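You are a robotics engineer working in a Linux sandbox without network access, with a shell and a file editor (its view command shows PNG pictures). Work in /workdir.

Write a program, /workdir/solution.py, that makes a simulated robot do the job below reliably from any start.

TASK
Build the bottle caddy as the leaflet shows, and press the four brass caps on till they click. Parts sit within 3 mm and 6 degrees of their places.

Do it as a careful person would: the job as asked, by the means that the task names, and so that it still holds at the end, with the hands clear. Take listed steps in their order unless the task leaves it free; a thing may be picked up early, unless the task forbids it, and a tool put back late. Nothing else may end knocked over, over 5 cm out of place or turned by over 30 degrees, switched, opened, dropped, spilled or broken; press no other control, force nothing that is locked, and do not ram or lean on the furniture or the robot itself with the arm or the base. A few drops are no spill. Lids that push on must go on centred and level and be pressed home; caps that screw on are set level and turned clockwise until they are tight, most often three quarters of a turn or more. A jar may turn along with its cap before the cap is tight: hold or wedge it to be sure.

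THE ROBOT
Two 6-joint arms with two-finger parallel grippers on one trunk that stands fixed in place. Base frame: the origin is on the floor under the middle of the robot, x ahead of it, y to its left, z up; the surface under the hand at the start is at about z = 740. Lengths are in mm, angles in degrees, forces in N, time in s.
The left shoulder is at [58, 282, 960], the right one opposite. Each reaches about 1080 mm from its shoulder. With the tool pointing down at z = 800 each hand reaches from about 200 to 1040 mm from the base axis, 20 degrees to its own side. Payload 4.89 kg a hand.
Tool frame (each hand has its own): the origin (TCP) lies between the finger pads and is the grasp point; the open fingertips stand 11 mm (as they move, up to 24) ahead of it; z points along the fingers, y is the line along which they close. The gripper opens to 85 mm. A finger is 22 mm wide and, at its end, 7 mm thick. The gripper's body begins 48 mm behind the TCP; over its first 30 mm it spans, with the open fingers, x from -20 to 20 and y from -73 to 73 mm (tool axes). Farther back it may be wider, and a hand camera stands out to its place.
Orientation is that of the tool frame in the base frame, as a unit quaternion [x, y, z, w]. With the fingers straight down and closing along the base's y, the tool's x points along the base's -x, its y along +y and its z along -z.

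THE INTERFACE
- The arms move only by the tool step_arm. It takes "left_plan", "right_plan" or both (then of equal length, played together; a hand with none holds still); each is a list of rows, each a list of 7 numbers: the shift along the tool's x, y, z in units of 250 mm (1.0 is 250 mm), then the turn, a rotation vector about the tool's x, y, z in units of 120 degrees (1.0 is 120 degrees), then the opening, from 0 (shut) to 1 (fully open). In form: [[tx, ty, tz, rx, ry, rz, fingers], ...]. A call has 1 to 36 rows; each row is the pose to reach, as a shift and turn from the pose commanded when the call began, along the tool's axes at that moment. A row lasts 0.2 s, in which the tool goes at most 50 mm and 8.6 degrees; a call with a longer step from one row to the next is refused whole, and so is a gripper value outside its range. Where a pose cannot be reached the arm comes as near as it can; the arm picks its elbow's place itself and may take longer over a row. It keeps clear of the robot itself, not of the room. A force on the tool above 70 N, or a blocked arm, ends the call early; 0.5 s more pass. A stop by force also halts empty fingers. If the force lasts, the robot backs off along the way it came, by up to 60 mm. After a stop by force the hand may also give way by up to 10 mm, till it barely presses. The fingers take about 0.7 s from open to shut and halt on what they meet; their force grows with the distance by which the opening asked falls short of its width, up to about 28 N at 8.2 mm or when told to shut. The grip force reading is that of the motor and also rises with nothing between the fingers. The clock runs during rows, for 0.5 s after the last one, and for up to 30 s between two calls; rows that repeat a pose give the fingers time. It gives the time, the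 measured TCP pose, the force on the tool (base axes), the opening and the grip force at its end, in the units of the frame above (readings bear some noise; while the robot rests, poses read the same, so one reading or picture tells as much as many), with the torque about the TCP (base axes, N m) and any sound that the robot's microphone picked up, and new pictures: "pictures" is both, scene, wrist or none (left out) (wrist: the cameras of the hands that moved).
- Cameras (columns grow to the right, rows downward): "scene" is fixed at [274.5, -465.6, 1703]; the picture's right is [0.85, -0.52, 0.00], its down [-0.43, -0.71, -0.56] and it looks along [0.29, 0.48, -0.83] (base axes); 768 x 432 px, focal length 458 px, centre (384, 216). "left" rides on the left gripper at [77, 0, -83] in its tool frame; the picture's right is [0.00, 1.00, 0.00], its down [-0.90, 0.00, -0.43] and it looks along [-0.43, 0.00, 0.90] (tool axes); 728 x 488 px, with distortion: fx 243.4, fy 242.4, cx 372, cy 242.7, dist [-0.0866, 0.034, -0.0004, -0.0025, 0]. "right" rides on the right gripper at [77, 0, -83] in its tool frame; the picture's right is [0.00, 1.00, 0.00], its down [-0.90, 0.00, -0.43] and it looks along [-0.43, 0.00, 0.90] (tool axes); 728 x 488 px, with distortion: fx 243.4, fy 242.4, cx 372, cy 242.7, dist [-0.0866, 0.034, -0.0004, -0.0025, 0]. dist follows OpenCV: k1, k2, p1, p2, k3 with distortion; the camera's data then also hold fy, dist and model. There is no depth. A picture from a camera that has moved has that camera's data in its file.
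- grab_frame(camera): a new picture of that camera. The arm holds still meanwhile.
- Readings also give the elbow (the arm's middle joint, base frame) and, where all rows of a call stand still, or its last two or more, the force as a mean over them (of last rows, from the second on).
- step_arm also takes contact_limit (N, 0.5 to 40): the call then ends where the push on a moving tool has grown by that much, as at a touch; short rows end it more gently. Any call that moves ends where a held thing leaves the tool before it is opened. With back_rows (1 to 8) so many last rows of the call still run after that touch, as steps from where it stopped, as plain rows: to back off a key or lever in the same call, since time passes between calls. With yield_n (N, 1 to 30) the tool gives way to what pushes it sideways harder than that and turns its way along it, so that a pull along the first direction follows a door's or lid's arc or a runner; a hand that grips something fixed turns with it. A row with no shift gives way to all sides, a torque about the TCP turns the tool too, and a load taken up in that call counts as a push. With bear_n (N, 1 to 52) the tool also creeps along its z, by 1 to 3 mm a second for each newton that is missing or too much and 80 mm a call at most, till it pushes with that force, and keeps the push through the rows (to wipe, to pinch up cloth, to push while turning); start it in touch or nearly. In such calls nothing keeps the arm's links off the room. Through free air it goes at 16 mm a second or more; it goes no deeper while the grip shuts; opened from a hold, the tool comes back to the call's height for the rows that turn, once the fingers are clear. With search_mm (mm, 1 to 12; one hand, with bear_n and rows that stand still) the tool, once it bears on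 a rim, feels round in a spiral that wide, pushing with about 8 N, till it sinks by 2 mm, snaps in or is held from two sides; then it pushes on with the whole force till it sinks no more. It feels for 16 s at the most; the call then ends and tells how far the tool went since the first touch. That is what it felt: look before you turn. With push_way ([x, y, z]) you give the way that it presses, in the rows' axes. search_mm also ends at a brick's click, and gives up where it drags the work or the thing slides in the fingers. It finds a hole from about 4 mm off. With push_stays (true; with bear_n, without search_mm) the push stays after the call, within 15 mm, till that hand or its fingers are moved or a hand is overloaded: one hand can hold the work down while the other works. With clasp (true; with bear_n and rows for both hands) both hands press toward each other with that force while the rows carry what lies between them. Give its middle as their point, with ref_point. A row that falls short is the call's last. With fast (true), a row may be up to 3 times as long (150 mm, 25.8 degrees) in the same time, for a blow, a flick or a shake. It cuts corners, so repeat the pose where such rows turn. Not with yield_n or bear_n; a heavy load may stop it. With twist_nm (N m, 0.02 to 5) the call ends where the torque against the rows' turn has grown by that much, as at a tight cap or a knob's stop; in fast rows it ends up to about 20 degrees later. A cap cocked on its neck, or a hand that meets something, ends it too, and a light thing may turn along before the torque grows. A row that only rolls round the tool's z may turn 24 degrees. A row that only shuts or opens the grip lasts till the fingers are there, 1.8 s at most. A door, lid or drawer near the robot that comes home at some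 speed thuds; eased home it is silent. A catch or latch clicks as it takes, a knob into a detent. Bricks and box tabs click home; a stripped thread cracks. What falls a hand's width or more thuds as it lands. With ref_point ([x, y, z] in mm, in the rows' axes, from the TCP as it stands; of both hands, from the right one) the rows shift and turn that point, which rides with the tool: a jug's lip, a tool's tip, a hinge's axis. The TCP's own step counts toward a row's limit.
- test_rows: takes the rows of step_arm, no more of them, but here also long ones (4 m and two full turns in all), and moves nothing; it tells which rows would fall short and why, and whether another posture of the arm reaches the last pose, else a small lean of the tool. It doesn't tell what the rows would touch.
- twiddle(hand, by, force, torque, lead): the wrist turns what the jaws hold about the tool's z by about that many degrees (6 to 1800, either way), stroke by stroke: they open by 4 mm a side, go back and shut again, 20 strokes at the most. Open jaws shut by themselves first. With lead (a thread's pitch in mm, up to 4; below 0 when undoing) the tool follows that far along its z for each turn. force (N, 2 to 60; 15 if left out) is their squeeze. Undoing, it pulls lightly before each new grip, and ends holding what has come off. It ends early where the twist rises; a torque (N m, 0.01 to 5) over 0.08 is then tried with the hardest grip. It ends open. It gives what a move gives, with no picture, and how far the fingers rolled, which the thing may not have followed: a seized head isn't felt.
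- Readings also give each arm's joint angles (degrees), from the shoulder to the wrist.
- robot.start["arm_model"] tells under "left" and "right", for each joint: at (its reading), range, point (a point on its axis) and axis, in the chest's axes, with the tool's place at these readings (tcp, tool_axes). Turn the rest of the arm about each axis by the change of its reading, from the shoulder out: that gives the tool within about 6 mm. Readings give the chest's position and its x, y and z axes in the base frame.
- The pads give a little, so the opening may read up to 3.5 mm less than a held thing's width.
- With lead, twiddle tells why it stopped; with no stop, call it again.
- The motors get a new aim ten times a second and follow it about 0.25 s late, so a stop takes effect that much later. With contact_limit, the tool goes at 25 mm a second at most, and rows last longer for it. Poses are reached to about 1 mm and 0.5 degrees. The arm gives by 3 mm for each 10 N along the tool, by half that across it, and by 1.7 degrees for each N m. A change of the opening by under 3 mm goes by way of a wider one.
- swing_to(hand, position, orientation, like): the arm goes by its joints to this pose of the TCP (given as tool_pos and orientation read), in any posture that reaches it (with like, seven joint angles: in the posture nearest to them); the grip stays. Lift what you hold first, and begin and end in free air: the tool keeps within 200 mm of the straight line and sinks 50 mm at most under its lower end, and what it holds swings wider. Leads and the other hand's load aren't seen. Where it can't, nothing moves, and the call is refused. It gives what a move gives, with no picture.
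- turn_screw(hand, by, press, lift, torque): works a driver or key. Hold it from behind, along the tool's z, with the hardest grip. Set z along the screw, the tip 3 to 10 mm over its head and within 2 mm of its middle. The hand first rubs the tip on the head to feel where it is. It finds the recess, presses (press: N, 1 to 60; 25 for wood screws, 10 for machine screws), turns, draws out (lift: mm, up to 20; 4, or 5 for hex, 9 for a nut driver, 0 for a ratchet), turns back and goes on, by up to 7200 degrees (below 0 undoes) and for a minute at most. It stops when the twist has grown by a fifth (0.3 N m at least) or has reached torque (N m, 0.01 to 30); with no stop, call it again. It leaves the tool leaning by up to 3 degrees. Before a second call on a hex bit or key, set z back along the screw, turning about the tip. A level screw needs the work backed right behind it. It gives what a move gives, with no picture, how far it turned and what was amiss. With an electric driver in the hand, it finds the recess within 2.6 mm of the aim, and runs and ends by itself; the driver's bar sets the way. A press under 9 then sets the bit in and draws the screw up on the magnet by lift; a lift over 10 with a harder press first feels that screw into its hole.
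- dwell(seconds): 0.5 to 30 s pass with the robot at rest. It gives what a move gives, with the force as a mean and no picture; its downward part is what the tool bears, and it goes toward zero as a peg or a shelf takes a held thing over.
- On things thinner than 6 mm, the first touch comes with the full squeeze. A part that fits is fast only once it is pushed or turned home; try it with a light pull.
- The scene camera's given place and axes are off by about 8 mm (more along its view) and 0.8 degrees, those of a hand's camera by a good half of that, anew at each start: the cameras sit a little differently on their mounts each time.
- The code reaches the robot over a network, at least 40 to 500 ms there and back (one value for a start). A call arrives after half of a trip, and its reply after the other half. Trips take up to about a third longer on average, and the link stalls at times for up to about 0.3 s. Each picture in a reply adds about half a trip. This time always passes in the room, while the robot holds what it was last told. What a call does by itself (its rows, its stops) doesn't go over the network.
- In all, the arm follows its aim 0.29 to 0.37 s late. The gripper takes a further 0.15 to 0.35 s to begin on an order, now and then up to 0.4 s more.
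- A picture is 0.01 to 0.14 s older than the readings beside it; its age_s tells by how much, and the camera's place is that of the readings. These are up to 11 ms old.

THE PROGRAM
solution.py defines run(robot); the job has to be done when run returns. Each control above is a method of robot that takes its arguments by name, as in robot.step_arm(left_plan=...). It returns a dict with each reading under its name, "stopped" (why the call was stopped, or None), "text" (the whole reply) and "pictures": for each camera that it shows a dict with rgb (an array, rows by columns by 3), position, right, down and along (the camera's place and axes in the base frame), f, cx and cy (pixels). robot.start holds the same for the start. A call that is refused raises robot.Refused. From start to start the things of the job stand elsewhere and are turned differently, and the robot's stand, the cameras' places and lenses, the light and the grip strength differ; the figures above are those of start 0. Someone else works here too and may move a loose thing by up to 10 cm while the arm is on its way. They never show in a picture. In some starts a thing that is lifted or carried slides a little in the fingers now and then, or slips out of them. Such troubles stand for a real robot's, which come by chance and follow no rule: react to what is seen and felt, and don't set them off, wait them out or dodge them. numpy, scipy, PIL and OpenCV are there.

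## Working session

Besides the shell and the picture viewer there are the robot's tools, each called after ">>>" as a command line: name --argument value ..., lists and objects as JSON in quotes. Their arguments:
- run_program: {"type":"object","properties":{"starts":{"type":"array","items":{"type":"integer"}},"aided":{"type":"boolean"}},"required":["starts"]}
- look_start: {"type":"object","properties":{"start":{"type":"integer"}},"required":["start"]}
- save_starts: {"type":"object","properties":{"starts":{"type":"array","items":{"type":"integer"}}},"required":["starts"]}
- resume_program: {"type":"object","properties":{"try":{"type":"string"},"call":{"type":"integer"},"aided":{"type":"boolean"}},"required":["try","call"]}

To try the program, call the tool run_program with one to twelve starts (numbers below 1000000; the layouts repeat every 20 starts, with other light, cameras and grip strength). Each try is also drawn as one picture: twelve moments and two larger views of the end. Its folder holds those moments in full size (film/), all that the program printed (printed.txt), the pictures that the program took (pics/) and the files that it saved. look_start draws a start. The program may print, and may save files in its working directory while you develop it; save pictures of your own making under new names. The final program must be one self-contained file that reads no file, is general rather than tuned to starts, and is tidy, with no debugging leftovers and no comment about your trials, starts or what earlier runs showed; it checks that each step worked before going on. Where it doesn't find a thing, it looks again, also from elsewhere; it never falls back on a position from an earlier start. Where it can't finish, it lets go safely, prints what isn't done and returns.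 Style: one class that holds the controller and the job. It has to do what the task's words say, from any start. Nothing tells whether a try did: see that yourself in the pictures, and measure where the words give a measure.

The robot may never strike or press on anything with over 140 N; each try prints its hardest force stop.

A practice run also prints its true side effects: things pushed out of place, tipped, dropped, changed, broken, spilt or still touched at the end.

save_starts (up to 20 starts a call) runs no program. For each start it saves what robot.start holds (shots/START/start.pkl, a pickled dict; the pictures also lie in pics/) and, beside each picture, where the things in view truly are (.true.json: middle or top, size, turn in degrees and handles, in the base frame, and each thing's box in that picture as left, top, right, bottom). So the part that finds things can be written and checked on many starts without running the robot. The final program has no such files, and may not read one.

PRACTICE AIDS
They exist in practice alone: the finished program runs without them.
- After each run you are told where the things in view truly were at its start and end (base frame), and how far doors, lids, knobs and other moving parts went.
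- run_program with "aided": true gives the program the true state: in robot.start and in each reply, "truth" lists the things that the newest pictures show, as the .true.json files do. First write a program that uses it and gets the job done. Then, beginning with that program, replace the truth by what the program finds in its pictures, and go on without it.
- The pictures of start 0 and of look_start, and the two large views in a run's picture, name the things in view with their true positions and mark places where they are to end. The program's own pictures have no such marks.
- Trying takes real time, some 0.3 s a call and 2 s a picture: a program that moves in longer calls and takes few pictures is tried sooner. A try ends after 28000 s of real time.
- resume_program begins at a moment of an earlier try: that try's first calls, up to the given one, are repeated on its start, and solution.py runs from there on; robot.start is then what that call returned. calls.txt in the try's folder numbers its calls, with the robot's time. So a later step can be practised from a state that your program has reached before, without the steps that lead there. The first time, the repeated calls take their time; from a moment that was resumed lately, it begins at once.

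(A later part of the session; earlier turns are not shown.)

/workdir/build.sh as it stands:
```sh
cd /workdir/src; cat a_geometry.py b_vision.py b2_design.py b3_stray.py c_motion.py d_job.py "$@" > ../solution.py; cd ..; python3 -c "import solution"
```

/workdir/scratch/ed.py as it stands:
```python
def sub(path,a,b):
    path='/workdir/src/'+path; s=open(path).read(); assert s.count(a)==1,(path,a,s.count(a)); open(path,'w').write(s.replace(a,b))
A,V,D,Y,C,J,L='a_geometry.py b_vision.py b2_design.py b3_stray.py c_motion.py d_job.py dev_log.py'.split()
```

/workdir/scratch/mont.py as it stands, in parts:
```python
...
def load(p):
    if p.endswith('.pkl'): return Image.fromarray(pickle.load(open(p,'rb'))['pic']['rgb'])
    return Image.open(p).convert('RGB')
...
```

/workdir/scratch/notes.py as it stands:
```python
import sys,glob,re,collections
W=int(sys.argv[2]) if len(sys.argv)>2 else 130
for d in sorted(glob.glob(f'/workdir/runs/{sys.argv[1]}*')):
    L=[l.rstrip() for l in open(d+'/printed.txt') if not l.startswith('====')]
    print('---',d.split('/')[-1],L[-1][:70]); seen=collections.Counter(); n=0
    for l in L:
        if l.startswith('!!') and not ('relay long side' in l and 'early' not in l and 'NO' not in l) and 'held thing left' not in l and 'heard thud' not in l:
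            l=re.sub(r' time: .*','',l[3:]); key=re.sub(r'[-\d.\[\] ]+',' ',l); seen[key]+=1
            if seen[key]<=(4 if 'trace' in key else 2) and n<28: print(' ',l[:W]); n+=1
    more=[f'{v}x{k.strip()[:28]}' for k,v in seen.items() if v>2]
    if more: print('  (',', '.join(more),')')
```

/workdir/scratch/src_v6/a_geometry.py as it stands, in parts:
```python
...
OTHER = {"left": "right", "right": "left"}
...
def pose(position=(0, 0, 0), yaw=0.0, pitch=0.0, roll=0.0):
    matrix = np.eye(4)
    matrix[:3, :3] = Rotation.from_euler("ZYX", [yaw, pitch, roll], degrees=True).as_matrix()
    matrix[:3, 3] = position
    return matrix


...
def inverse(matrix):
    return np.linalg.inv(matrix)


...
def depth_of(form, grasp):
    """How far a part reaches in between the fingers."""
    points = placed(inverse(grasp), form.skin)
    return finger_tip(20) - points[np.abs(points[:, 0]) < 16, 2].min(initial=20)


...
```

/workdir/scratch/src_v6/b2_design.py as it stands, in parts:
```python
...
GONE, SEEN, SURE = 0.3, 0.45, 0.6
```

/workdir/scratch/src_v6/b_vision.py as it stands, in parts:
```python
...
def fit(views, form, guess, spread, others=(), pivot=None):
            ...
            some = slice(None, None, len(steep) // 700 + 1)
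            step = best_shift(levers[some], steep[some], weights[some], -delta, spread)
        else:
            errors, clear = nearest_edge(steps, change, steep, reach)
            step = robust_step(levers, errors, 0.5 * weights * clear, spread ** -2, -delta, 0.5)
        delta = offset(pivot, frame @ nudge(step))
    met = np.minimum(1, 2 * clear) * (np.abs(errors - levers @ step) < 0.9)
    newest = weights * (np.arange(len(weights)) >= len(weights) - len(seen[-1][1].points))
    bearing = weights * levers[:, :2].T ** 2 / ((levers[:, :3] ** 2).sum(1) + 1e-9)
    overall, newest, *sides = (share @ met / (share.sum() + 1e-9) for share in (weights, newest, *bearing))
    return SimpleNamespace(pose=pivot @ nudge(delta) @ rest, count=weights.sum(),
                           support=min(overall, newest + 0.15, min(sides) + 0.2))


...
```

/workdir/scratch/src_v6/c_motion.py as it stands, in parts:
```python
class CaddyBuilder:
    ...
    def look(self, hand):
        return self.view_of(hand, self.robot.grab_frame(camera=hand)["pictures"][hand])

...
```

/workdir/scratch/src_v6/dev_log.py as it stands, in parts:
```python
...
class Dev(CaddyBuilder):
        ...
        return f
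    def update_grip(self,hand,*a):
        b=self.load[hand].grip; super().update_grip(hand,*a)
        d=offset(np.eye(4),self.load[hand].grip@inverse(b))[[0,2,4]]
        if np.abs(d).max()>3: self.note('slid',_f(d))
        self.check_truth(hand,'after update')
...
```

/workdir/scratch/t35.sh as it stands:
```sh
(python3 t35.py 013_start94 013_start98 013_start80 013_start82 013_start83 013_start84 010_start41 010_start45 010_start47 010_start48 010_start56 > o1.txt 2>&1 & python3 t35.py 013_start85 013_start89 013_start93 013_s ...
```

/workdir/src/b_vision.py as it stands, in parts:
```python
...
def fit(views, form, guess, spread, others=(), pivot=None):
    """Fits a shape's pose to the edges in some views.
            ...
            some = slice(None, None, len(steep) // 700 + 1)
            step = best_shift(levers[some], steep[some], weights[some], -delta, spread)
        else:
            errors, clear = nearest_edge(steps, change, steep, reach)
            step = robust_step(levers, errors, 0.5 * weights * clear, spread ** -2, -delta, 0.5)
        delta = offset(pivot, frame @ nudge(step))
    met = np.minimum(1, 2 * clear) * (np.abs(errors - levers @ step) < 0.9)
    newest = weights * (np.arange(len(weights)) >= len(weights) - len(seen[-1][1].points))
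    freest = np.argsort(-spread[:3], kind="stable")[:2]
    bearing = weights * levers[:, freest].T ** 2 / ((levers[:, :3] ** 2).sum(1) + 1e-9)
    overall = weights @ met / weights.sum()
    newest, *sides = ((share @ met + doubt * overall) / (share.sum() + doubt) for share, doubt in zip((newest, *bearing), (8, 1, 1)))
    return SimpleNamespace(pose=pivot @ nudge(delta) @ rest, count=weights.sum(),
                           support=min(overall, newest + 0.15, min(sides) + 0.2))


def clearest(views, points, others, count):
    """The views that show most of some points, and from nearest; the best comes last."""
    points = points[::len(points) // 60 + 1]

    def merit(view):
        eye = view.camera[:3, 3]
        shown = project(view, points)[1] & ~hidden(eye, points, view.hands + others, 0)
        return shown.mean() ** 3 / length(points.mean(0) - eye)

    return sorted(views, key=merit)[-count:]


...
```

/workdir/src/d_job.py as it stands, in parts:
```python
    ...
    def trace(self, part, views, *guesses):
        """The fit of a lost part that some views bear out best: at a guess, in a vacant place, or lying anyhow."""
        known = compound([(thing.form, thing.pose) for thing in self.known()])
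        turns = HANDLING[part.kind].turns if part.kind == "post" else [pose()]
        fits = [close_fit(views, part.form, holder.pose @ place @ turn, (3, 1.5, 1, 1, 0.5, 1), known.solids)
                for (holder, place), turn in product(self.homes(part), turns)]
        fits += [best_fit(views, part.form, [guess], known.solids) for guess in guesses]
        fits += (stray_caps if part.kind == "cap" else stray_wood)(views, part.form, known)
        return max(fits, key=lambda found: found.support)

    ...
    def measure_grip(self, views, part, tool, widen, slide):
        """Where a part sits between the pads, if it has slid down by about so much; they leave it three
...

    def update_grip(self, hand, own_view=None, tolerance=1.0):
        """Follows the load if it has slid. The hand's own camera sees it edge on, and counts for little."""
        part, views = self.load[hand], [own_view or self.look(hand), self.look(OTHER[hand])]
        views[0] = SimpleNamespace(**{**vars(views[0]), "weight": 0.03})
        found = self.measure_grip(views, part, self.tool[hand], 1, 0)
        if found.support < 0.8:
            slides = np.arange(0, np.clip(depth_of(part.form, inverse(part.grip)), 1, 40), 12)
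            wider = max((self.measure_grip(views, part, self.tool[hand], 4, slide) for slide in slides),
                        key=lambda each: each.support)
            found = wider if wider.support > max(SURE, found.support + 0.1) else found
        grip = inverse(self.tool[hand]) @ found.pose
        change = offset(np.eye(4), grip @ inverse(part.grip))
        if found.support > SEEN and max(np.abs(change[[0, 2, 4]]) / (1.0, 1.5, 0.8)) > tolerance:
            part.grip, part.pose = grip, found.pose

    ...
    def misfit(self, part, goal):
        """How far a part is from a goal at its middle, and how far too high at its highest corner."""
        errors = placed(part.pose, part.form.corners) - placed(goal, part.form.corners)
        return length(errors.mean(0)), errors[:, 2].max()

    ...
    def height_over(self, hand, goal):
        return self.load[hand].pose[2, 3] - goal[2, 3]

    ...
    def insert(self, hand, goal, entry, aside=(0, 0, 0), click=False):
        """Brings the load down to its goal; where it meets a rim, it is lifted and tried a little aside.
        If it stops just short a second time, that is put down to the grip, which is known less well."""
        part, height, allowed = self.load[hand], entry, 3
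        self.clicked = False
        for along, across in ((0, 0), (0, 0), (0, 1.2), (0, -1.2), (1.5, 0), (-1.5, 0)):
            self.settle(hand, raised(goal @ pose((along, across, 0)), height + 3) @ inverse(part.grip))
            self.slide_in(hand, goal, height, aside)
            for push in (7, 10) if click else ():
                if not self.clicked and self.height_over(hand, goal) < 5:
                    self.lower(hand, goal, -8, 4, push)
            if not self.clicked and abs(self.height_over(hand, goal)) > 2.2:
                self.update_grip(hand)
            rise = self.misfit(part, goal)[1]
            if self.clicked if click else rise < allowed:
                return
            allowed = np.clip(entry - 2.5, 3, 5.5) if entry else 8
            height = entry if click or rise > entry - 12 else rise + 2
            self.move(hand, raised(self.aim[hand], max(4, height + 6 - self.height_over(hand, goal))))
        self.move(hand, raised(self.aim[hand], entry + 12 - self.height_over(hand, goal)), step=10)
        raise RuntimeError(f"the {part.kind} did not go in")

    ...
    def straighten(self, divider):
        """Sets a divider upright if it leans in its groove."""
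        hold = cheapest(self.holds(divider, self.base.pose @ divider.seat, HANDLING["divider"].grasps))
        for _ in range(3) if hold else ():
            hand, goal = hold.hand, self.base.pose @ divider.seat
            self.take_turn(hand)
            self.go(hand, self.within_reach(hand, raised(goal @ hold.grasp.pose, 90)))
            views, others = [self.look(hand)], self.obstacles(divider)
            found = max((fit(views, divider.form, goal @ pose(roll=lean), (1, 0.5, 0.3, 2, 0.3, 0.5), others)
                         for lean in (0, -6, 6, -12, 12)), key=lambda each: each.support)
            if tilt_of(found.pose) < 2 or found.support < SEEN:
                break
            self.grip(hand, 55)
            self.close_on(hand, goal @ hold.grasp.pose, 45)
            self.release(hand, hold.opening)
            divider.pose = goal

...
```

```bash
cd /workdir/scratch; grep -H "stuck at" ../runs/01[0-3]*/printed.txt | sed 's/.*runs.//; s/.printed.txt//' | awk '{k=$1" "$3" "$4; c[k]=c[k]" "$NF} END{for(k in c) print k, c[k]}' | sort | cut -c1-150
python3 - <<'E'
from ed import *
sub(V,'''    freest = np.argsort(-spread[:3], kind="stable")[:2]
    bearing = weights * levers[:, freest].T ** 2''','''    bearing = weights * levers[:, :2].T ** 2''')
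E
cd ..; sh build.sh dev_log.py; cd scratch; export OMP_NUM_THREADS=1; time sh t35.sh
```

```text
010_start41:!! long side  3.5 4.0 4.0 4.0 3.4 3.5
010_start47:!! handle stuck  3.6 3.1 3.3 3.1
010_start47:!! long rail  11.9
010_start52:!! handle stuck  58.8 26.7 26.5 26.4 23.5 4.0 20.5
010_start56:!! short side  3.4 4.7 3.4 3.7 3.2 4.1 7.8 8.0 7.9 8.0 7.8 7.7 7.7 7.6 7.4 7.3 7.5 7.5 7.2 7.2 7.3 7.0 7.0 7.2 7.1 6.8 7.0 6.7 6.7 7.0 6.7
012_start21:!! cap stuck  38.1 44.0 43.7 41.3 47.8 46.8 36.8 52.2 40.9 44.6 44.8 41.0 36.2 43.5 42.9 48.5 44.1 47.6 38.8 42.8 40.3 45.8 39.6 42.7 35.1
012_start21:!! post stuck  3.7 3.6 3.6 3.8 3.6 3.6
012_start50:!! handle stuck  33.8
012_start51:!! cap stuck  13.7 10.6 10.8 10.7 7.9 10.6
012_start51:!! long rail  21.7
013_start80:!! short rail  5.4
013_start84:!! short rail  14.0
013_start94:!! post stuck  15.6 15.4 15.2 15.3 14.6 14.2 13.8
013_start96:!! cap stuck  10.9
013_start96:!! long rail  11.4
013_start94 post 59 2 before [-0.1  0.2 15.3] after [-0.5  0.2 15.8] ['1/0:[-0.0 -0.5 0.9] n66 s0.80']
013_start94 post 61 3 before [-0.6  0.2 14.7] after [-0.6  0.2 14.7] ['1/0:[-0.6 -0.3 0.4] n66 s0.81']
013_start94 post 63 4 before [-1.   0.5 14.5] after [-1.   0.5 14.5] ['1/0:[-0.2 -0.5 0.2] n66 s0.80']
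013_start94 long rail 236 3 before [-11.1  -0.3  17.9] after [-17.6  -0.3  18.5] ['1/0:[-1.9 -3.3 -0.1] n200 s0.14', '4/0:[-0.1 -0.7 15.6] n184 s0.73', '4/12:[0.0 -0.7 15.6] n184 s0.74']
013_start98 cap 184 no truth, moved [ 0.2  0.3 -1.5] ['1/0:[-0.3 1.5 -0.1] n26 s0.45', '4/0:[0.7 2.6 -1.4] n29 s0.17', '4/12:[0.3 3.8 0.7] n34 s0.17']
013_start80 cap 163 no truth, moved [ 0.2  0.2 -2.9] ['1/0:[-0.3 2.9 0.1] n25 s0.90']
013_start82 post 74 3 before [25.4  0.4 -5.1] after [25.4  0.4 -5.1] ['1/0:[0.3 -1.3 -0.4] n145 s0.22', '4/0:[-3.2 -8.7 0.0] n134 s0.25', '4/12:[-17.6 -1.3 -6.3] n172 s0.32', '4/24:[-0.3 31.7 -12.1] n197 s0.35', '4/36:[4.6 19.2 -2.0] n174 s0.29']
010_start41 long side 87 2 before [7.5 0.1 1.8] after [2.7 0.1 2.7] ['1/0:[2.0 -2.0 1.6] n78 s0.86']
010_start41 long side 89 3 before [2.2 0.2 2.4] after [2.2 0.2 2.4] ['1/0:[0.1 -0.1 -0.2] n77 s1.00']
010_start41 long side 91 4 before [2.3 1.  2. ] after [2.3 1.  2. ] ['1/0:[0.2 -0.2 -0.4] n78 s1.00']
010_start47 handle 121 2 before [ 0.2  0.6 -0. ] after [0.8 0.6 3. ] ['1/0:[0.5 -3.1 -0.6] n143 s0.62', '4/0:[0.8 -3.7 -0.8] n144 s0.70', '4/12:[0.8 -3.5 -0.8] n144 s0.66', '4/24:[1.7 4.2 -0.4] n147 s0.59']
010_start47 handle 123 3 before [0.2 0.5 3.1] after [0.2 0.5 3.1] ['1/0:[0.4 -0.6 -0.7] n141 s0.73', '4/0:[0.5 -0.6 -0.8] n141 s0.73', '4/12:[0.4 -0.7 -0.9] n143 s0.74', '4/24:[0.3 3.4 0.1] n149 s0.68']
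010_start47 handle 125 4 before [ 0.7 -0.1  2.6] after [ 0.7 -0.1  2.6] ['1/0:[0.6 -0.6 -0.4] n151 s0.61', '4/0:[0.8 -0.9 -0.5] n151 s0.63', '4/12:[0.6 -0.9 -0.9] n142 s0.69', '4/24:[1.2 4.7 -0.4] n145 s0.64']
divider 24 rms before/after [0.64 1.02 0.68 0.78] max [1.54 3.8  1.54 1.77]
post 53 rms before/after [3.53 3.66 3.52 3.68] max [25.36 15.26 25.36 15.8 ]
long side 27 rms before/after [1.61 1.1  0.88 0.95] max [7.51 3.58 2.73 2.73]
short side 28 rms before/after [0.5  1.09 0.58 0.45] max [0.94 5.45 0.94 1.16]
handle 11 rms before/after [0.75 1.3  0.79 1.59] max [1.26 3.11 1.26 3.11]
long rail 21 rms before/after [2.5  4.05 3.85 4.1 ] max [11.14 17.87 17.57 18.46]
short rail 18 rms before/after [0.38 0.8  0.4  0.75] max [0.9  1.33 0.9  1.22]
013_start95 cap 161 no truth, moved [ 0.3 -0.2 -2.3] ['1/0:[-0.4 2.3 -0.0] n23 s0.95']
013_start96 post 80 3 before [-5.   0.1 10.4] after [-5.   0.1 10.4] ['1/0:[0.1 -0.9 -0.7] n113 s0.30', '4/0:[-5.9 -10.7 -10.8] n108 s0.49', '4/12:[-15.1 -6.5 -6.0] n104 s0.42']
012_start46 post 75 2 before [-0.8 -0.2  2.3] after [-0.8 -0.2  2.3] ['1/0:[-0.6 1.2 0.4] n125 s0.95']
010_start52 divider 46 2 before [-0.7  0.3  3.5] after [1.  0.3 2.4] ['1/0:[-1.2 1.1 -0.8] n34 s0.76', '4/0:[-1.4 1.7 -0.9] n34 s0.35', '4/12:[-1.8 3.2 -0.1] n36 s0.34']
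010_start52 short side 110 2 before [ 0.2 -0.1  3.7] after [ 0.2 -0.1  3.7] ['1/0:[-0.3 -0.0 0.5] n30 s0.19', '4/0:[-1.7 -13.4 0.1] n43 s0.31', '4/12:[0.1 11.7 0.2] n1 s0.01', '4/24:[0.1 23.8 0.1] n1 s0.00']
010_start52 short side 112 3 before [0.9 0.1 4. ] after [0.9 0.1 4. ] ['1/0:[0.0 -0.0 -0.0] n13 s0.11', '4/0:[-3.4 -13.3 3.7] n42 s0.35', '4/12:[0.8 11.6 0.3] n1 s0.01', '4/24:[1.5 23.9 0.0] n0 s0.00']
010_start43 post 47 2 before [0.5 0.1 2.6] after [0.5 0.1 2.6] ['1/0:[-0.2 0.9 0.5] n135 s0.93']
divider 21 rms before/after [0.63 1.42 0.69 0.96] max [1.31 4.34 1.31 2.42]
post 47 rms before/after [0.89 1.77 0.9  1.73] max [ 5.01 10.43  5.01 10.43]
long side 23 rms before/after [0.4  0.45 0.42 0.5 ] max [1.13 1.01 1.13 1.04]
short side 21 rms before/after [0.37 1.23 0.41 1.23] max [0.89 3.98 1.14 3.98]
handle 13 rms before/after [1.45 0.54 0.51 0.59] max [3.55 0.99 1.31 0.99]
long rail 22 rms before/after [0.5  1.08 0.5  0.92] max [1.06 2.16 1.06 1.46]
short rail 20 rms before/after [0.56 0.81 0.63 0.79] max [1.08 1.3  1.29 1.3 ]
real	1m27.524s
user	2m49.097s
sys	0m1.186s
```

```bash
cd /workdir/scratch; python3 - <<'E'
from ed import *
sub(J,'''    def update_grip(self, hand, own_view=None, tolerance=1.0):
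        """Follows the load if it has slid. The hand's own camera sees it edge on, and counts for little."""
        part, views = self.load[hand], [own_view or self.look(hand), self.look(OTHER[hand])]
        views[0] = SimpleNamespace(**{**vars(views[0]), "weight": 0.03})
        found = self.measure_grip(views, part, self.tool[hand], 1, 0)
        if found.support < 0.8:
            slides = np.arange(0, np.clip(depth_of(part.form, inverse(part.grip)), 1, 40), 12)
            wider = max((self.measure_grip(views, part, self.tool[hand], 4, slide) for slide in slides),
                        key=lambda each: each.support)
            found = wider if wider.support > max(SURE, found.support + 0.1) else found
        grip = inverse(self.tool[hand]) @ found.pose
''','''    def update_grip(self, hand, own_view=None, tolerance=1.0, felt=0.0):
        """Follows the load if it has slid; felt is the slide that an early touch suggests.
        The hand's own camera sees the load edge on, and counts for little."""
        part, views = self.load[hand], [own_view or self.look(hand), self.look(OTHER[hand])]
        views[0] = SimpleNamespace(**{**vars(views[0]), "weight": 0.03})
        tool, depth = self.tool[hand], depth_of(part.form, inverse(part.grip))
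        found = surest(self.measure_grip(views, part, tool, 1, slide) for slide in ((0, felt) if 3 < felt < depth - 12 else (0,)))
        if found.support < 0.8:
            wider = surest(self.measure_grip(views, part, tool, 4, slide) for slide in np.arange(0, np.clip(depth, 1, 40), 12))
            found = wider if wider.support > max(SURE, found.support + 0.1) else found
        grip = inverse(tool) @ found.pose
''')
sub(J,'''                self.update_grip(hand)
            rise = self.misfit(part, goal)[1]''','''                self.update_grip(hand, felt=self.height_over(hand, goal))
            rise = self.misfit(part, goal)[1]''')
sub(V,'''def clearest(views''','''def surest(fits):
    return max(fits, key=lambda found: found.support)


def clearest(views''')
sub(J,'''        return max(fits, key=lambda found: found.support)''','''        return surest(fits)''')
sub(Y,'''    return max(fits, key=lambda found: found.support)''','''    return surest(fits)''')
sub(J,'''            found = max((fit(views, divider.form, goal @ pose(roll=lean), (1, 0.5, 0.3, 2, 0.3, 0.5), others)
                         for lean in (0, -6, 6, -12, 12)), key=lambda each: each.support)''','''            found = surest(fit(views, divider.form, goal @ pose(roll=lean), (1, 0.5, 0.3, 2, 0.3, 0.5), others)
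                           for lean in (0, -6, 6, -12, 12))''')
sub(L,'''    def update_grip(self,hand,*a):
        b=self.load[hand].grip; super().update_grip(hand,*a)''','''    def update_grip(self,hand,*a,**k):
        b=self.load[hand].grip; super().update_grip(hand,*a,**k)''')
E
cd ..; grep -h "^    [lr] " runs/01[0-3]*/printed.txt | grep -v "rel \[" | python3 -c "
import sys,re,numpy as np
F=[]
for l in sys.stdin:
    m=re.match(r'    [lr] [\d.]+ (\d+) .* F \[(.*?)\]',l)
    if m: F.append((np.linalg.norm(list(map(float,m[2].split()))),l[:150].rstrip()))
F=[f for f in F if 'blocked' not in f[1] and 'stopped' not in f[1]]
F.sort(reverse=True); print(len(F),np.percentile([f[0] for f in F],[50,90,99,99.9]))
for f in F[:25]: print('%.0f'%f[0],f[1])
"; python3 scratch/notes.py 013_start94 200; python3 scratch/notes.py 013_start89 200
```

```text
11210 [0.69282032 1.24498996 1.92093727 2.91268358]
58     l 274.7 2 [508.9 489.9 901.7] yaw -0.1 d [-1.2 -14.4 -9.2] F [1.4 -55.7 -14.5] w 33.9   {'stops so far': '2, the hardest at 89 N'}
30     l 268.6 2 [507.2 444.7 940.9] yaw 0.5 d [-2.9 10.4 5.0] F [-2.4 29.5 6.8] w 28.0
9     r 282.1 19 [696.0 100.5 918.3] yaw 84.3 d [-4.0 0.3 0.2] F [0.3 -0.5 9.2] w 24.1
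6     r 1050.6 2 [572.6 -300.5 764.1] yaw -0.2 d [-0.7 0.6 -2.7] F [-1.5 -1.1 5.6] T [-0.03 0.00 -0.04] w 19.6
6     r 299.2 26 [464.5 147.8 921.3] yaw 137.2 d [-0.7 -1.9 3.0] F [-0.1 0.9 5.6] w 24.1
5     r 257.5 2 [582.8 110.6 829.4] yaw 15.3 d [0.2 -2.1 -0.5] F [0.8 -4.0 2.1] T [-0.43 -0.09 -0.02] w 6.0
4     l 451.9 17 [608.8 -45.3 923.1] yaw -82.4 d [2.3 1.8 2.1] F [-0.2 0.3 3.7] T [0.02 0.01 -0.01] w 24.1
3     r 1049.1 2 [572.9 -300.2 762.8] yaw -0.2 d [-0.4 0.9 -4.0] F [-1.0 0.0 3.2] T [-0.06 -0.01 0.00] w 36.8    5
3     l 1181.8 4 [608.9 568.5 976.3] yaw -0.1 d [-1.0 1.2 -0.4] F [0.9 0.6 -3.0] T [0.01 -0.01 0.02] w 8.7
3     l 1327.5 4 [559.8 416.5 950.8] yaw 0.1 d [-2.2 -0.6 -0.2] F [0.7 -0.1 -2.9] w 8.8
3     l 1135.7 4 [609.2 419.3 951.6] yaw 0.0 d [-3.0 2.1 0.3] F [0.5 -1.1 -2.7] w 8.8
3     r 176.8 6 [681.5 -244.6 773.4] yaw 1.5 d [0.0 0.5 -0.1] F [0.2 -2.9 0.2] w 33.0
3     l 573.3 2 [659.9 428.2 834.7] yaw -0.4 d [-0.2 -1.6 0.3] F [-0.2 2.9 -0.1] T [0.24 -0.01 0.04] w 6.3
3     l 1194.1 6 [603.0 48.7 1036.0] yaw -74.3 d [-0.1 1.6 -0.7] F [-0.1 0.2 -2.8] w 8.9   {'stops so far': '4, the hardest at 89 N'}
3     r 215.0 2 [587.4 99.1 827.5] yaw 15.3 d [0.4 -1.0 2.8] F [0.3 -2.2 1.6] T [-0.13 -0.12 0.02] w 5.9
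3     l 1184.3 2 [418.2 -44.6 762.6] yaw -89.0 d [1.6 -0.8 -4.4] F [0.8 0.2 2.6] w 37.9    5
3     r 328.4 6 [671.2 -245.2 775.7] yaw 1.2 d [0.0 0.0 0.2] F [-0.5 -2.6 0.6] w 32.7
3     l 881.1 4 [609.0 419.2 950.9] yaw 0.5 d [-2.0 0.9 -1.3] F [0.1 -0.2 -2.7] w 8.7
3     l 1114.9 18 [611.9 566.5 1008.5] yaw -0.2 d [-0.6 -0.2 0.1] F [-0.1 0.2 -2.7] T [-0.01 0.02 -0.04] w 8.8
3     l 887.2 4 [609.8 516.7 950.2] yaw 0.3 d [-1.6 -0.1 -1.2] F [0.0 0.1 -2.7] w 8.8
3     l 1190.5 6 [641.7 -31.2 1035.4] yaw -4.4 d [-1.4 -0.7 -0.3] F [0.7 -0.2 -2.6] w 8.8
3     l 979.6 6 [650.8 85.7 1034.4] yaw -94.2 d [-2.1 -0.8 -2.3] F [0.8 -0.5 -2.5] w 8.6
3     l 895.6 6 [644.5 26.5 1036.7] yaw -6.1 d [-0.2 -0.5 -0.5] F [1.1 0.3 -2.4] w 8.7
3     l 1083.0 4 [509.7 467.6 951.0] yaw 0.1 d [-1.4 1.2 -1.5] F [-0.3 -0.4 -2.6] w 9.0
3     l 1097.7 6 [570.1 40.6 1035.9] yaw 17.9 d [0.7 1.2 -0.2] F [0.0 -0.4 -2.6] w 9.0
--- 013_start94 !! WATCHDOG
  30.9 survey survey (-60, 70)
  431.1 post stuck at 15.6
  451.6 post stuck at 15.4
  543.6 post TROUBLE the post did not go in
  547.8 post relay post early 0s right [0 -2 76] z[0.0 -0.0 -1.0] t24 o0 c0.0 to [590 -200 760] yaw 180 tilt 0 c6.7
  576.3 post slid [-0.5 13.3 -0.9]
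  629.8 post trace post 14 views 77+8 [589 -201 759] yaw 180 tilt 0 sup 0.83 n 580 42s truth off 0.6 tilt 0
  701.8 post trace post 14 views 85+8 [590 -201 759] yaw -180 tilt 0 sup 0.84 n 958 40s truth off 0.6 tilt 0
  701.8 post in stand
  890.5 post TROUBLE the post slipped out of the fingers
  936.8 post trace post 11 views 109+8 [432 -133 751] yaw 145 tilt 90 sup 0.83 n 685 62s truth off 1.1 tilt 90
  1006.7 post trace post 11 views 117+8 [431 -133 752] yaw 144 tilt 91 sup 0.75 n 691 64s truth off 1.0 tilt 90
  1006.7 post relay post early 4s left [0 0 76] z[0.0 0.0 -1.0] t24 o38 c1.6 to [470 -200 760] yaw -90 tilt 0 c33.6 GIVER right [-0 -15 52] z[0.0 1.0 0.3] t24 o38 c15.1
  1091.1 post TROUBLE the fingers did not get hold of the post
  1094.7 post relay post early 0s left [0 0 76] z[0.0 0.0 -1.0] t24 o38 c9.6 to [470 -200 760] yaw -90 tilt 0 c13.9 GIVER right [0 -14 53] z[0.0 1.0 0.3] t24 o0 c0.0
  1270.5 post in stand
  1388.4 long side slid [-0.3 3.1 1.4]
  1564.7 short side slid [-0.4 4.4 0.4]
  1750.4 long rail not reached right [6.4 7.2 -3.2] [0.0 -0.1 -0.1] [699 -465 809] yaw -14 tilt 0
  1826.5 long rail TROUBLE the long rail slipped out of the fingers
  1878.0 long rail trace long rail 15 views 214+8 [568 -413 755] yaw -12 tilt 178 sup 0.92 n 1065 16s truth off 0.8 tilt 180
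  1942.5 long rail trace long rail 15 views 222+8 [568 -413 755] yaw -8 tilt 178 sup 0.97 n 1269 16s truth off 0.8 tilt 180
  1942.5 long rail relay long rail early 34s right [-41 0 26] z[0.7 0.0 -0.7] t24 o38 c21.1 to [735 -375 740] yaw 45 tilt 0 c67.6 GIVER left [-11 0 -12] z[0.5 0.0 0.9] t24 o38 c23.5
  2001.9 long rail no way at first left [557 -413 802] yaw -7 tilt 30
  2023.6 long rail SWUNG left [420 520 1097] yaw 0 tilt 0
  2141.7 long rail trace long rail 15 views 238+7 [735 -378 739] yaw 45 tilt 3 sup 0.96 n 1237 14s truth off 0.8 tilt 0
  2203.9 long rail trace long rail 15 views 245+8 [735 -378 740] yaw -135 tilt 2 sup 0.87 n 1381 17s truth off 0.5 tilt 0
  2243.0 long rail TROUBLE the long rail slipped out of the fingers
  ( 7xpost stuck at, 6xpost trace post views + yaw , 12xlong rail trace long rail vi, 3xlong rail relay long rail ea )
--- 013_start89 The caddy is built and all four caps clicked.
  126.8 cal relay short rail early 9s right [74 0 26] z[-0.7 0.0 -0.7] t24 o29 c60.5 to [735 275 740] yaw -90 tilt 0 c70.7
  180.7 cal TROUBLE the fingers did not get hold of the short rail
  226.6 cal trace short rail 18 views 28+8 [600 -246 739] yaw 1 tilt 4 sup 0.95 n 760 21s truth off 0.6 tilt 0
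  288.4 cal trace short rail 18 views 36+8 [600 -247 739] yaw -179 tilt 1 sup 0.91 n 923 20s truth off 0.7 tilt 0
  288.4 cal relay short rail early 5s right [-67 0 28] z[0.5 0.0 -0.9] t24 o29 c68.7 to [735 275 740] yaw 90 tilt 0 c71.8
  332.5 cal TROUBLE the fingers did not get hold of the short rail
  378.8 cal trace short rail 18 views 46+8 [600 -249 740] yaw 1 tilt 4 sup 0.94 n 909 23s truth off 1.1 tilt 0
  442.0 cal trace short rail 18 views 54+8 [600 -248 740] yaw -179 tilt 3 sup 0.89 n 961 27s truth off 0.9 tilt 0
  609.4 divider TROUBLE the divider slipped out of the fingers
  663.5 divider trace divider 5 views 78+8 [600 -45 752] yaw -180 tilt 0 sup 0.94 n 633 38s truth off 1.4 tilt 0
  727.5 divider trace divider 5 views 86+8 [601 -45 752] yaw -180 tilt 0 sup 0.92 n 717 28s truth off 1.4 tilt 0
  727.5 divider in base seated
  1629.0 cap TROUBLE the fingers did not get hold of the cap
  1670.3 cap trace cap 22 views 197+8 [457 -120 741] yaw -0 tilt 1 sup 0.86 n 296 11s
  1723.7 cap trace cap 22 views 205+8 [457 -120 740] yaw 2 tilt 1 sup 0.90 n 318 13s
  1723.7 cap relay cap early 8s right [-0 0 27] z[0.3 0.0 -1.0] t20 o34 c25.6 to [410 -25 740] yaw 30 tilt 0 c26.7
  1978.7 cap TROUBLE the cap slipped out of the fingers
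  2030.0 cap trace cap 20 views 237+8 [580 -276 750] yaw -122 tilt 87 sup 0.93 n 258 7s
  2084.4 cap trace cap 20 views 245+8 [580 -276 749] yaw -120 tilt 88 sup 0.88 n 309 6s
  2084.4 cap relay cap early 3s right [-18 0 18] z[0.9 0.0 -0.5] t20 o34 c30.2 to [410 -50 747] yaw -90 tilt 0 c31.6
  2119.3 cap no watcher
  ( 3xcal relay short rail early s, 4xcal trace short rail views +, 6xcap trace cap views + yaw ti )
```

```bash
cd /workdir; grep "^!!" runs/013_start94/printed.txt | awk '$2>2200' | cut -c1-230; grep -n "" runs/013_start94/printed.txt | awk '/!! 1006.7 post relay/{f=1} f{print} /!! 1094.7/{exit}' | cut -c1-200; grep "  thing" runs/013_start94/printed.txt | head -23 | tr '\n' ';'
```

```text
!! 2203.9 long rail trace long rail 15 views 245+8 [735 -378 740] yaw -135 tilt 2 sup 0.87 n 1381 17s truth off 0.5 tilt 0
!! 2239.8 long rail heard thud 2243.0
!! 2243.0 long rail TROUBLE the long rail slipped out of the fingers
!! 2294.5 long rail trace long rail 15 views 255+8 [545 -118 744] yaw 175 tilt 21 sup 0.49 n 1226 20s truth off 0.8 tilt 90
!! 2360.5 long rail trace long rail 15 views 263+8 [545 -108 751] yaw 175 tilt 90 sup 0.97 n 1203 20s truth off 0.9 tilt 90
!! 2360.5 long rail relay long rail early 190s right [15 -0 26] z[0.0 0.0 -1.0] t24 o38 c1.3 to [660 -400 740] yaw 180 tilt 0 c35.1 GIVER left [-32 -16 8] z[0.5 0.9 -0.0] t16 o30 c17.8
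!! 2416.0 long rail TROUBLE the fingers did not get hold of the long rail
!! 2457.5 long rail trace long rail 15 views 273+8 [544 -119 746] yaw -5 tilt 7 sup 0.57 n 1303 16s truth off 4.2 tilt 90
!! 2519.3 long rail trace long rail 15 views 281+8 [544 -121 747] yaw -5 tilt 1 sup 0.44 n 1209 16s truth off 5.7 tilt 90
!! 2578.3 long rail trace long rail 15 views 289+8 [544 -120 760] yaw -5 tilt 160 sup 0.52 n 1323 16s truth off 1.4 tilt 90
!! 2639.6 long rail trace long rail 15 views 297+8 [544 -121 764] yaw -5 tilt 178 sup 0.46 n 1199 16s truth off 6.3 tilt 90
!! 2696.2 long rail trace long rail 15 views 305+8 [543 -120 759] yaw -6 tilt 158 sup 0.57 n 1142 12s truth off 1.6 tilt 90
!! 2753.6 long rail trace long rail 15 views 313+8 [545 -108 751] yaw -5 tilt 90 sup 0.96 n 1205 14s truth off 0.8 tilt 90
!! 2753.6 long rail neighbour gone cap 22
!! 2811.5 long rail trace cap 22 views 321+8 [569 -146 749] yaw -180 tilt 100 sup 0.74 n 211 5s 
!! 2863.0 long rail trace cap 22 views 329+8 [562 -146 740] yaw 1 tilt 2 sup 0.83 n 302 6s 
!! 2863.0 long rail relay long rail early 176s right [-15 0 26] z[0.0 0.0 -1.0] t24 o38 c1.5 to [660 -400 740] yaw 0 tilt 0 c42.5 GIVER left [-55 16 8] z[0.5 -0.9 0.0] t16 o30 c19.1
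!! WATCHDOG
591:!! 1006.7 post relay post early 4s left [0 0 76] z[0.0 0.0 -1.0] t24 o38 c1.6 to [470 -200 760] yaw -90 tilt 0 c33.6 GIVER right [-0 -15 52] z[0.0 1.0 0.3] t24 o38 c15.1
592:    r 1042.0 20 [417.6 -151.6 873.8] yaw 55.4 d [-0.4 0.6 0.8] F [0.1 0.1 -0.1] w 85.2    
593:    r 1044.2 2 [417.5 -151.7 873.8] yaw 55.4 d [-0.5 0.5 0.8] F [-0.0 0.1 -0.2] w 37.8    
594:  view 125 right
595:  measure post 11 d [-0.5 0.7 0.1 0.0 -0.1 0.0] n 125 sup 0.83  
596:    r 1046.2 3 [409.5 -163.0 818.9] yaw 55.4 d [-0.8 1.3 -0.3] F [-0.6 0.0 -0.2] w 37.8    
597:  view 126 right
598:  measure post 11 d [-0.1 1.1 -0.3 -0.1 -0.0 0.1] n 269 sup 0.86  
599:    r 1048.1 2 [406.6 -168.5 794.1] yaw 55.4 d [-0.2 1.0 0.1] F [-0.3 -0.2 -0.6] w 37.8    
600:    r 1049.5 2 [406.9 -169.2 794.2] yaw 55.4 d [0.0 0.8 0.3] F [-0.8 -0.4 0.3] w 37.8    
601:    r 1051.8 2 [402.4 -176.3 765.4] yaw 55.4 d [-0.2 -0.0 0.0] F [-0.2 -1.3 -0.1] w 37.8    5
602:    r 1053.7 2 [402.5 -175.9 766.2] yaw 55.4 d [-0.1 0.4 0.8] F [0.3 -0.2 1.4] w 24.3    
603:    r 1055.5 4 [402.0 -176.2 800.8] yaw 55.4 d [-0.6 0.1 0.4] F [-0.6 0.0 0.1] w 24.3    
604:    r 1061.3 24 [479.8 -14.8 1019.5] yaw -90.0 d [-0.2 -0.2 0.1] F [-1.0 0.3 -0.5] w 24.3    
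605:    l 1067.5 26 [639.7 85.6 1126.1] yaw -149.4 d [-2.0 1.6 0.2] F [0.0 -1.1 -0.2] w 84.9    
606:  view 127 right
607:     truth of load in tool axes [0.3 0.0 -2.1] tilt 52 own tilt 52.4 
608:  view 128 left
609:  grip 1 0 d [0.5 -0.0 -1.9 -0.0 -0.1 -0.0] n 138 sup 0.87
610:     truth of load in tool axes [-0.2 0.1 -0.2] tilt 52 own tilt 52.6 after update
611:    l 1075.4 29 [477.3 95.2 1084.6] yaw 0.5 d [-2.5 -0.2 -1.4] F [0.9 -0.2 -0.3] w 84.9    
612:    l 1077.8 2 [477.2 95.2 1084.7] yaw 0.5 d [-2.6 -0.2 -1.3] F [-0.1 -0.1 0.1] w 37.6    
613:  view 129 right
614:     truth of load in tool axes [-0.2 0.1 -0.3] tilt 52 own tilt 52.5 
615:  view 130 left
616:  grip 1 0 d [-1.0 -0.0 -0.5 0.0 -0.2 -0.0] n 91 sup 0.76
617:  grip 4 0.0 d [-1.1 -0.0 -0.6 -0.0 -0.3 -0.0] n 94 sup 0.76
618:  grip 4 12.0 d [-1.4 0.0 -0.5 -0.0 -0.0 -0.0] n 94 sup 0.74
619:  grip 4 24.0 d [-20.8 -0.0 13.8 0.0 3.6 0.0] n 101 sup 0.29
620:     truth of load in tool axes [0.9 0.1 0.2] tilt 52 own tilt 52.8 after update
621:    l 1080.5 2 [477.1 65.5 1062.7] yaw 0.5 d [-2.7 -1.2 -1.2] F [0.3 0.1 0.7] w 37.6    
622:    l 1081.8 2 [479.9 67.4 1063.7] yaw 0.5 d [-2.0 -0.2 -1.1] F [0.7 0.6 -0.2] w 37.6    
623:    l 1085.6 3 [480.7 18.0 1025.5] yaw 0.4 d [-1.2 5.3 2.4] F [-1.2 -0.7 0.3] w 37.6  CONTACT  5
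624:    l 1087.8 6 [480.7 18.2 1025.7] yaw 0.4 d [0.0 0.2 0.2] F [-0.3 0.1 -0.1] w 41.8    
625:    l 1089.2 2 [480.7 18.3 1025.9] yaw 0.5 d [0.0 0.3 0.4] F [-0.1 0.4 0.7] w 38.0    
626:    l 1091.1 5 [479.9 73.9 1068.8] yaw 0.5 d [-0.1 0.1 1.1] F [0.3 0.2 0.1] w 37.6    
627:!! 1091.1 post TROUBLE the fingers did not get hold of the post
628:Trouble: the fingers did not get hold of the post.
629:    l 1094.7 13 [420.8 519.4 1052.3] yaw 0.2 d [0.8 -0.6 2.3] F [-0.4 0.8 0.0] w 37.6    
630:!! 1094.7 post relay post early 0s left [0 0 76] z[0.0 0.0 -1.0] t24 o38 c9.6 to [470 -200 760] yaw -90 tilt 0 c13.9 GIVER right [0 -14 53] z[0.0 1.0 0.3] t24 o0 c0.0
  thing 0 leaflet [742.3 40.3 740.0 2.3];  thing 1 base [560.1 53.0 759.6 -4.0];  thing 2 rack [560.0 306.2 740.0 89.9];  thing 3 stand [559.7 -200.2 740.0 -0.2];  thing 4 divider [559.8 195.2 750.0 179.9];  thing 5 divider [559.9 232.2 750.0 179.9];  thing 6 short side [559.9 269.2 750.0 179.9];  thing 7 short side [560.0 306.2 750.0 179.9];  thing 8 long side [560.0 343.2 750.0 179.9];  thing 9 long side [560.1 380.2 750.0 179.9];  thing 10 handle [560.1 417.2 750.0 179.9];  thing 11 post [469.7 -200.0 760.0 89.8];  thing 12 post [529.7 -200.1 760.0 89.8];  thing 13 post [589.7 -200.3 760.0 89.8];  thing 14 post [649.7 -200.5 760.0 89.8];  thing 15 long rail [587.6 -381.1 740.0 -0.8];  thing 16 long rail [713.5 -467.8 740.0 -14.1];  thing 17 short rail [404.5 -398.5 740.0 81.6];  thing 18 short rail [601.0 -317.2 740.0 -14.0];  thing 19 cap [493.0 -443.3 740.0 -0.0];  thing 20 cap [709.0 -210.4 740.0 0.0];  thing 21 cap [399.0 -129.2 740.0 -0.1];  thing 22 cap [620.5 -159.1 740.0 0.0];
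```

View /workdir/runs/013_start94/film.png

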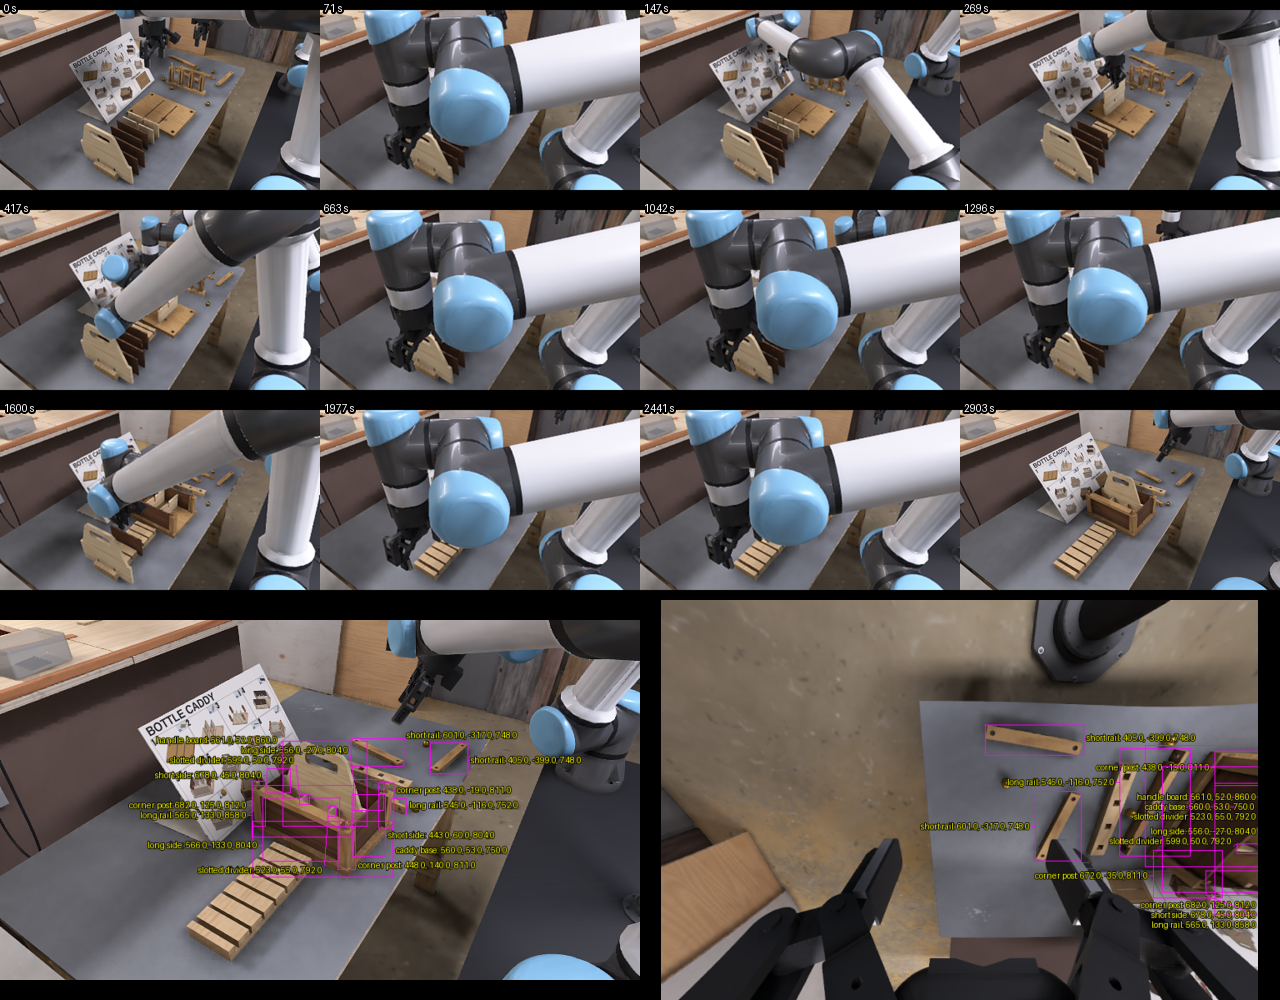

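```bash
cd /workdir; awk '/!! 2360.5 long rail relay/{f=1} f{print} /!! 2416.0/{exit}' runs/013_start94/printed.txt | cut -c1-200; awk '/!! 126.8 cal relay/{f=1} f{print} /!! 180.7/{exit}' runs/013_start89/printed.txt | cut -c1-200;  grep -B14 "!! 1629.0" runs/013_start89/printed.txt | cut -c1-200; cat scratch/drops.py scratch/t31.py scratch/t32.py
```

```text
!! 2360.5 long rail relay long rail early 190s right [15 -0 26] z[0.0 0.0 -1.0] t24 o38 c1.3 to [660 -400 740] yaw 180 tilt 0 c35.1 GIVER left [-32 -16 8] z[0.5 0.9 -0.0] t16 o30 c17.8
    r 2394.6 14 [422.8 -517.0 1048.3] yaw 0.2 d [2.8 3.0 -1.7] F [-0.9 0.0 -0.3] w 85.2    
    l 2400.2 23 [630.0 -125.0 864.8] yaw -5.0 d [-1.9 -1.1 1.0] F [-0.5 -0.7 0.8] w 85.1    
    l 2402.4 2 [630.0 -125.1 865.0] yaw -5.0 d [-1.9 -1.2 1.2] F [0.1 0.1 0.0] w 29.3    
  view 271 left
  measure long rail 15 d [0.3 0.8 -0.2 -0.1 0.1 0.0] n 228 sup 0.94  
    l 2404.5 3 [603.0 -122.5 814.9] yaw -5.1 d [-1.2 -0.9 -0.4] F [0.0 -0.2 -0.4] w 29.3    
  view 272 left
  measure long rail 15 d [0.0 0.4 0.1 -0.3 0.0 -0.0] n 457 sup 0.92  
    l 2406.4 2 [590.6 -121.0 792.8] yaw -5.0 d [-1.1 -0.3 -0.4] F [0.2 0.6 -0.2] w 29.3    
    l 2407.8 2 [591.2 -120.6 793.7] yaw -5.0 d [-1.1 -0.0 0.3] F [0.6 -0.6 0.3] w 29.3    
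    l 2409.9 2 [581.4 -119.3 776.1] yaw -5.0 d [4.4 -0.2 9.3] F [-0.5 -0.3 0.3] w 29.3  CONTACT  5
    l 2412.0 6 [581.4 -119.3 776.1] yaw -5.0 d [0.0 0.0 0.0] F [-0.1 0.2 0.0] w 32.5    
    l 2414.1 2 [581.4 -119.3 776.2] yaw -5.0 d [0.0 0.0 0.1] F [-0.0 -0.1 -0.0] w 30.5    
    l 2416.0 5 [615.5 -121.6 836.1] yaw -5.0 d [-0.4 0.8 -0.8] F [-0.2 0.5 -0.3] w 30.5    
!! 2416.0 long rail TROUBLE the fingers did not get hold of the long rail
!! 126.8 cal relay short rail early 9s right [74 0 26] z[-0.7 0.0 -0.7] t24 o29 c60.5 to [735 275 740] yaw -90 tilt 0 c70.7
    l 161.8 18 [419.9 519.9 1049.8] yaw 0.2 d [-0.1 -0.1 -0.2] F [0.2 0.1 0.3] w 85.2    
    r 165.4 13 [744.6 -244.4 842.2] yaw 1.4 d [-1.0 0.7 -1.2] F [-0.2 0.4 -0.1] w 85.3    
    r 167.6 2 [744.6 -244.5 842.4] yaw 1.4 d [-1.0 0.6 -1.0] F [-0.1 -0.1 0.3] w 29.2    
  view 26 right
  measure short rail 18 d [0.5 0.4 -0.3 0.0 -0.0 -0.1] n 162 sup 0.99  
    r 170.6 7 [711.9 -243.7 803.8] yaw 1.5 d [-0.1 0.9 -0.5] F [0.5 0.1 -0.9] w 29.2    
  view 27 right
  measure short rail 18 d [-0.4 0.2 -0.4 0.0 0.0 0.0] n 327 sup 0.99  
    r 172.6 2 [693.5 -244.3 785.6] yaw 1.4 d [-0.5 0.5 -0.6] F [-0.2 0.7 -0.3] w 29.2    
    r 174.6 2 [681.5 -245.1 773.5] yaw 1.4 d [8.3 0.2 8.1] F [-0.1 -1.8 0.5] w 29.0  CONTACT  5
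    r 176.8 6 [681.5 -244.6 773.4] yaw 1.5 d [0.0 0.5 -0.1] F [0.2 -2.9 0.2] w 33.0    
    r 178.8 2 [681.1 -244.6 773.3] yaw 1.5 d [-0.4 0.5 -0.2] F [0.7 -2.4 0.1] w 29.1    
    r 180.7 5 [730.7 -243.9 823.2] yaw 1.5 d [-0.3 -0.0 0.3] F [0.3 1.0 1.1] w 29.4    
!! 180.7 cal TROUBLE the fingers did not get hold of the short rail
    l 1610.7 16 [399.4 -75.2 866.3] yaw -59.9 d [0.3 0.8 -1.1] F [0.1 -0.1 1.1] w 84.9    
    l 1612.7 2 [399.5 -75.3 866.4] yaw -59.9 d [0.4 0.7 -1.0] F [-0.1 0.1 0.1] w 34.4    
  view 195 left
  measure cap 22 d [0.2 0.2 0.0 0.0 0.0 -0.0] n 59 sup 0.94  
    l 1614.8 3 [400.4 -74.2 810.3] yaw -59.9 d [1.1 1.6 -2.1] F [0.0 -0.4 -0.6] w 34.4    
  view 196 left
  measure cap 22 d [-0.2 0.1 0.1 0.0 0.0 -0.0] n 122 sup 0.98  
    l 1616.8 2 [400.6 -74.1 786.3] yaw -59.9 d [1.4 1.7 -1.8] F [0.6 0.1 0.5] w 34.4    
    l 1618.1 2 [399.4 -75.5 788.0] yaw -59.9 d [1.3 1.5 -1.5] F [-0.2 0.4 0.9] w 34.4    
    l 1620.3 2 [399.4 -75.2 765.8] yaw -59.9 d [1.3 1.8 -1.7] F [-0.9 -0.2 0.5] w 34.4    5
    l 1622.5 2 [399.4 -75.2 765.8] yaw -59.9 d [1.3 1.8 -1.7] F [0.1 0.0 -0.0] w 0.3    
    l 1624.9 6 [399.4 -75.2 765.8] yaw -59.9 d [1.3 1.8 -1.7] F [-0.1 -0.1 -0.1] w 3.9    
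    l 1627.0 2 [399.4 -75.2 765.8] yaw -59.9 d [1.3 1.8 -1.7] F [0.0 0.0 -0.1] w 34.1    
    l 1629.0 5 [398.7 -75.9 835.3] yaw -59.9 d [0.6 1.1 -2.2] F [-0.1 0.1 -0.7] w 34.1    
!! 1629.0 cap TROUBLE the fingers did not get hold of the cap
from off import *
import solution as S, os
def drops(prefix='011'):
    out=[]
    for r in sorted(glob.glob(f'/workdir/runs/{prefix}_*')):
        name=os.path.basename(r); V=views(name); cur=None
        for l in open(r+'/printed.txt'):
            m=re.match(r'!! \S+ drop DROPPED (.*?) (\d+) row.*from \[(.*?)\] to \[(.*?)\] views from (\d+)',l)
            if m:
                k=int(m[5]); vs=[]
                while k<len(V) and V[k].tag=='drop': vs.append(V[k]); k+=1
                cur=SimpleNamespace(run=name,kind=m[1],number=int(m[2]),start=np.array(m[3].split(),float),end=np.array(m[4].split(),float),views=vs,truth=[]); out.append(cur)
            m=re.match(r'!! \S+ drop truth (\[.*?\]) (\S+) (\S+)',l)
            if m and cur: cur.truth.append((np.array(eval(m[1])),float(m[2]),float(m[3])))
    return out
if __name__=='__main__':
    kinds=sys.argv[1].split(',')
    ims=[]
    for d in drops():
        if not any(k in d.kind for k in kinds): continue
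        c=d.truth[-1][0] if d.truth else np.r_[(d.start+d.end)[:2]/2,760]
        def merit(v):
            p,ok=S.project(v,c[None]); return ok[0]*(not S.hidden(v.camera[:3,3],c[None],v.hands,25)[0])/(300+np.linalg.norm(p[0]-(364,200)))
        v=max(d.views,key=merit); p=S.project(v,c[None])[0][0]; p=np.clip(p,(150,110),(578,378))
        im=Image.fromarray(v.rgb).crop((int(p[0]-150),int(p[1]-110),int(p[0]+150),int(p[1]+110))).resize((390,286),Image.BICUBIC)
        ImageDraw.Draw(im).text((3,3),f'{d.run[-2:]} {d.kind}',fill=(255,255,0)); ims.append(im)
    montage(ims,4)
# detection of the forced drops with the controller's own trace; caches the poses
from drops import *
import time
D=drops()
def controller(d,cls=None,robot=None):
    n=int(d.run.split('start')[1])%20
    robot=robot or SimpleNamespace(start=pickle.load(open(f'/workdir/shots/{n}/start.pkl','rb')),Refused=KeyError)
    c=(cls or S.Dev)(robot); v=d.views[-1]
    for t,(k,P,G,seat),(h,lost) in zip(c.things,v.things,v.holders):
        assert t.kind==k; t.pose=P; t.seat=seat; t.holder=None if h is None else c.things[h]; t.lost=lost
    c.calibrated=True
    first=views(d.run); v0=[x for x in first if x.tag not in('survey','cal')][0]
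    c.table=S.solid(np.concatenate([S.placed(P,S.SHAPES[k].skin) for k,P,_,_ in v0.things]))
    part=c.things[d.number]; c.lose(part)
    return c,part
if __name__=='__main__':
    out={}
    for i in map(int,sys.argv[2:]):
        d=D[i]; c,part=controller(d); c.metas=[vars(v) for v in d.views]
        f=c.trace(part,d.views); out[i]=f
    pickle.dump(out,open(f'traced{sys.argv[1]}.pkl','wb'))
# kinematic recovery of the forced drops
from mock import *
from t31 import D,controller
F={**pickle.load(open('traced0.pkl','rb')),**pickle.load(open('traced1.pkl','rb'))}
for i in map(int,sys.argv[1:]):
    d=D[i]; r=Robot(int(d.run.split('start')[1])%20); c,part=controller(d,M,r); c.log=[]
    if F[i].support<0.55: continue
    out=io.StringIO(); t=time.time()
    with contextlib.redirect_stdout(out):
        c.put(part,S.rested(part.kind,F[i].pose)); c.take_in(part); p0=part.pose
        try: c.recover()
        except RuntimeError as e: c.note('FAIL',e)
    txt=out.getvalue(); open(f'mockd{i}.txt','w').write(txt)
    print(i,d.kind,S._p(p0),'%.0fs'%(time.time()-t),[' '.join(l.split()[2:]).replace('relay '+d.kind+' early','') for l in txt.split('\n') if l.startswith('!!')],flush=True)
```

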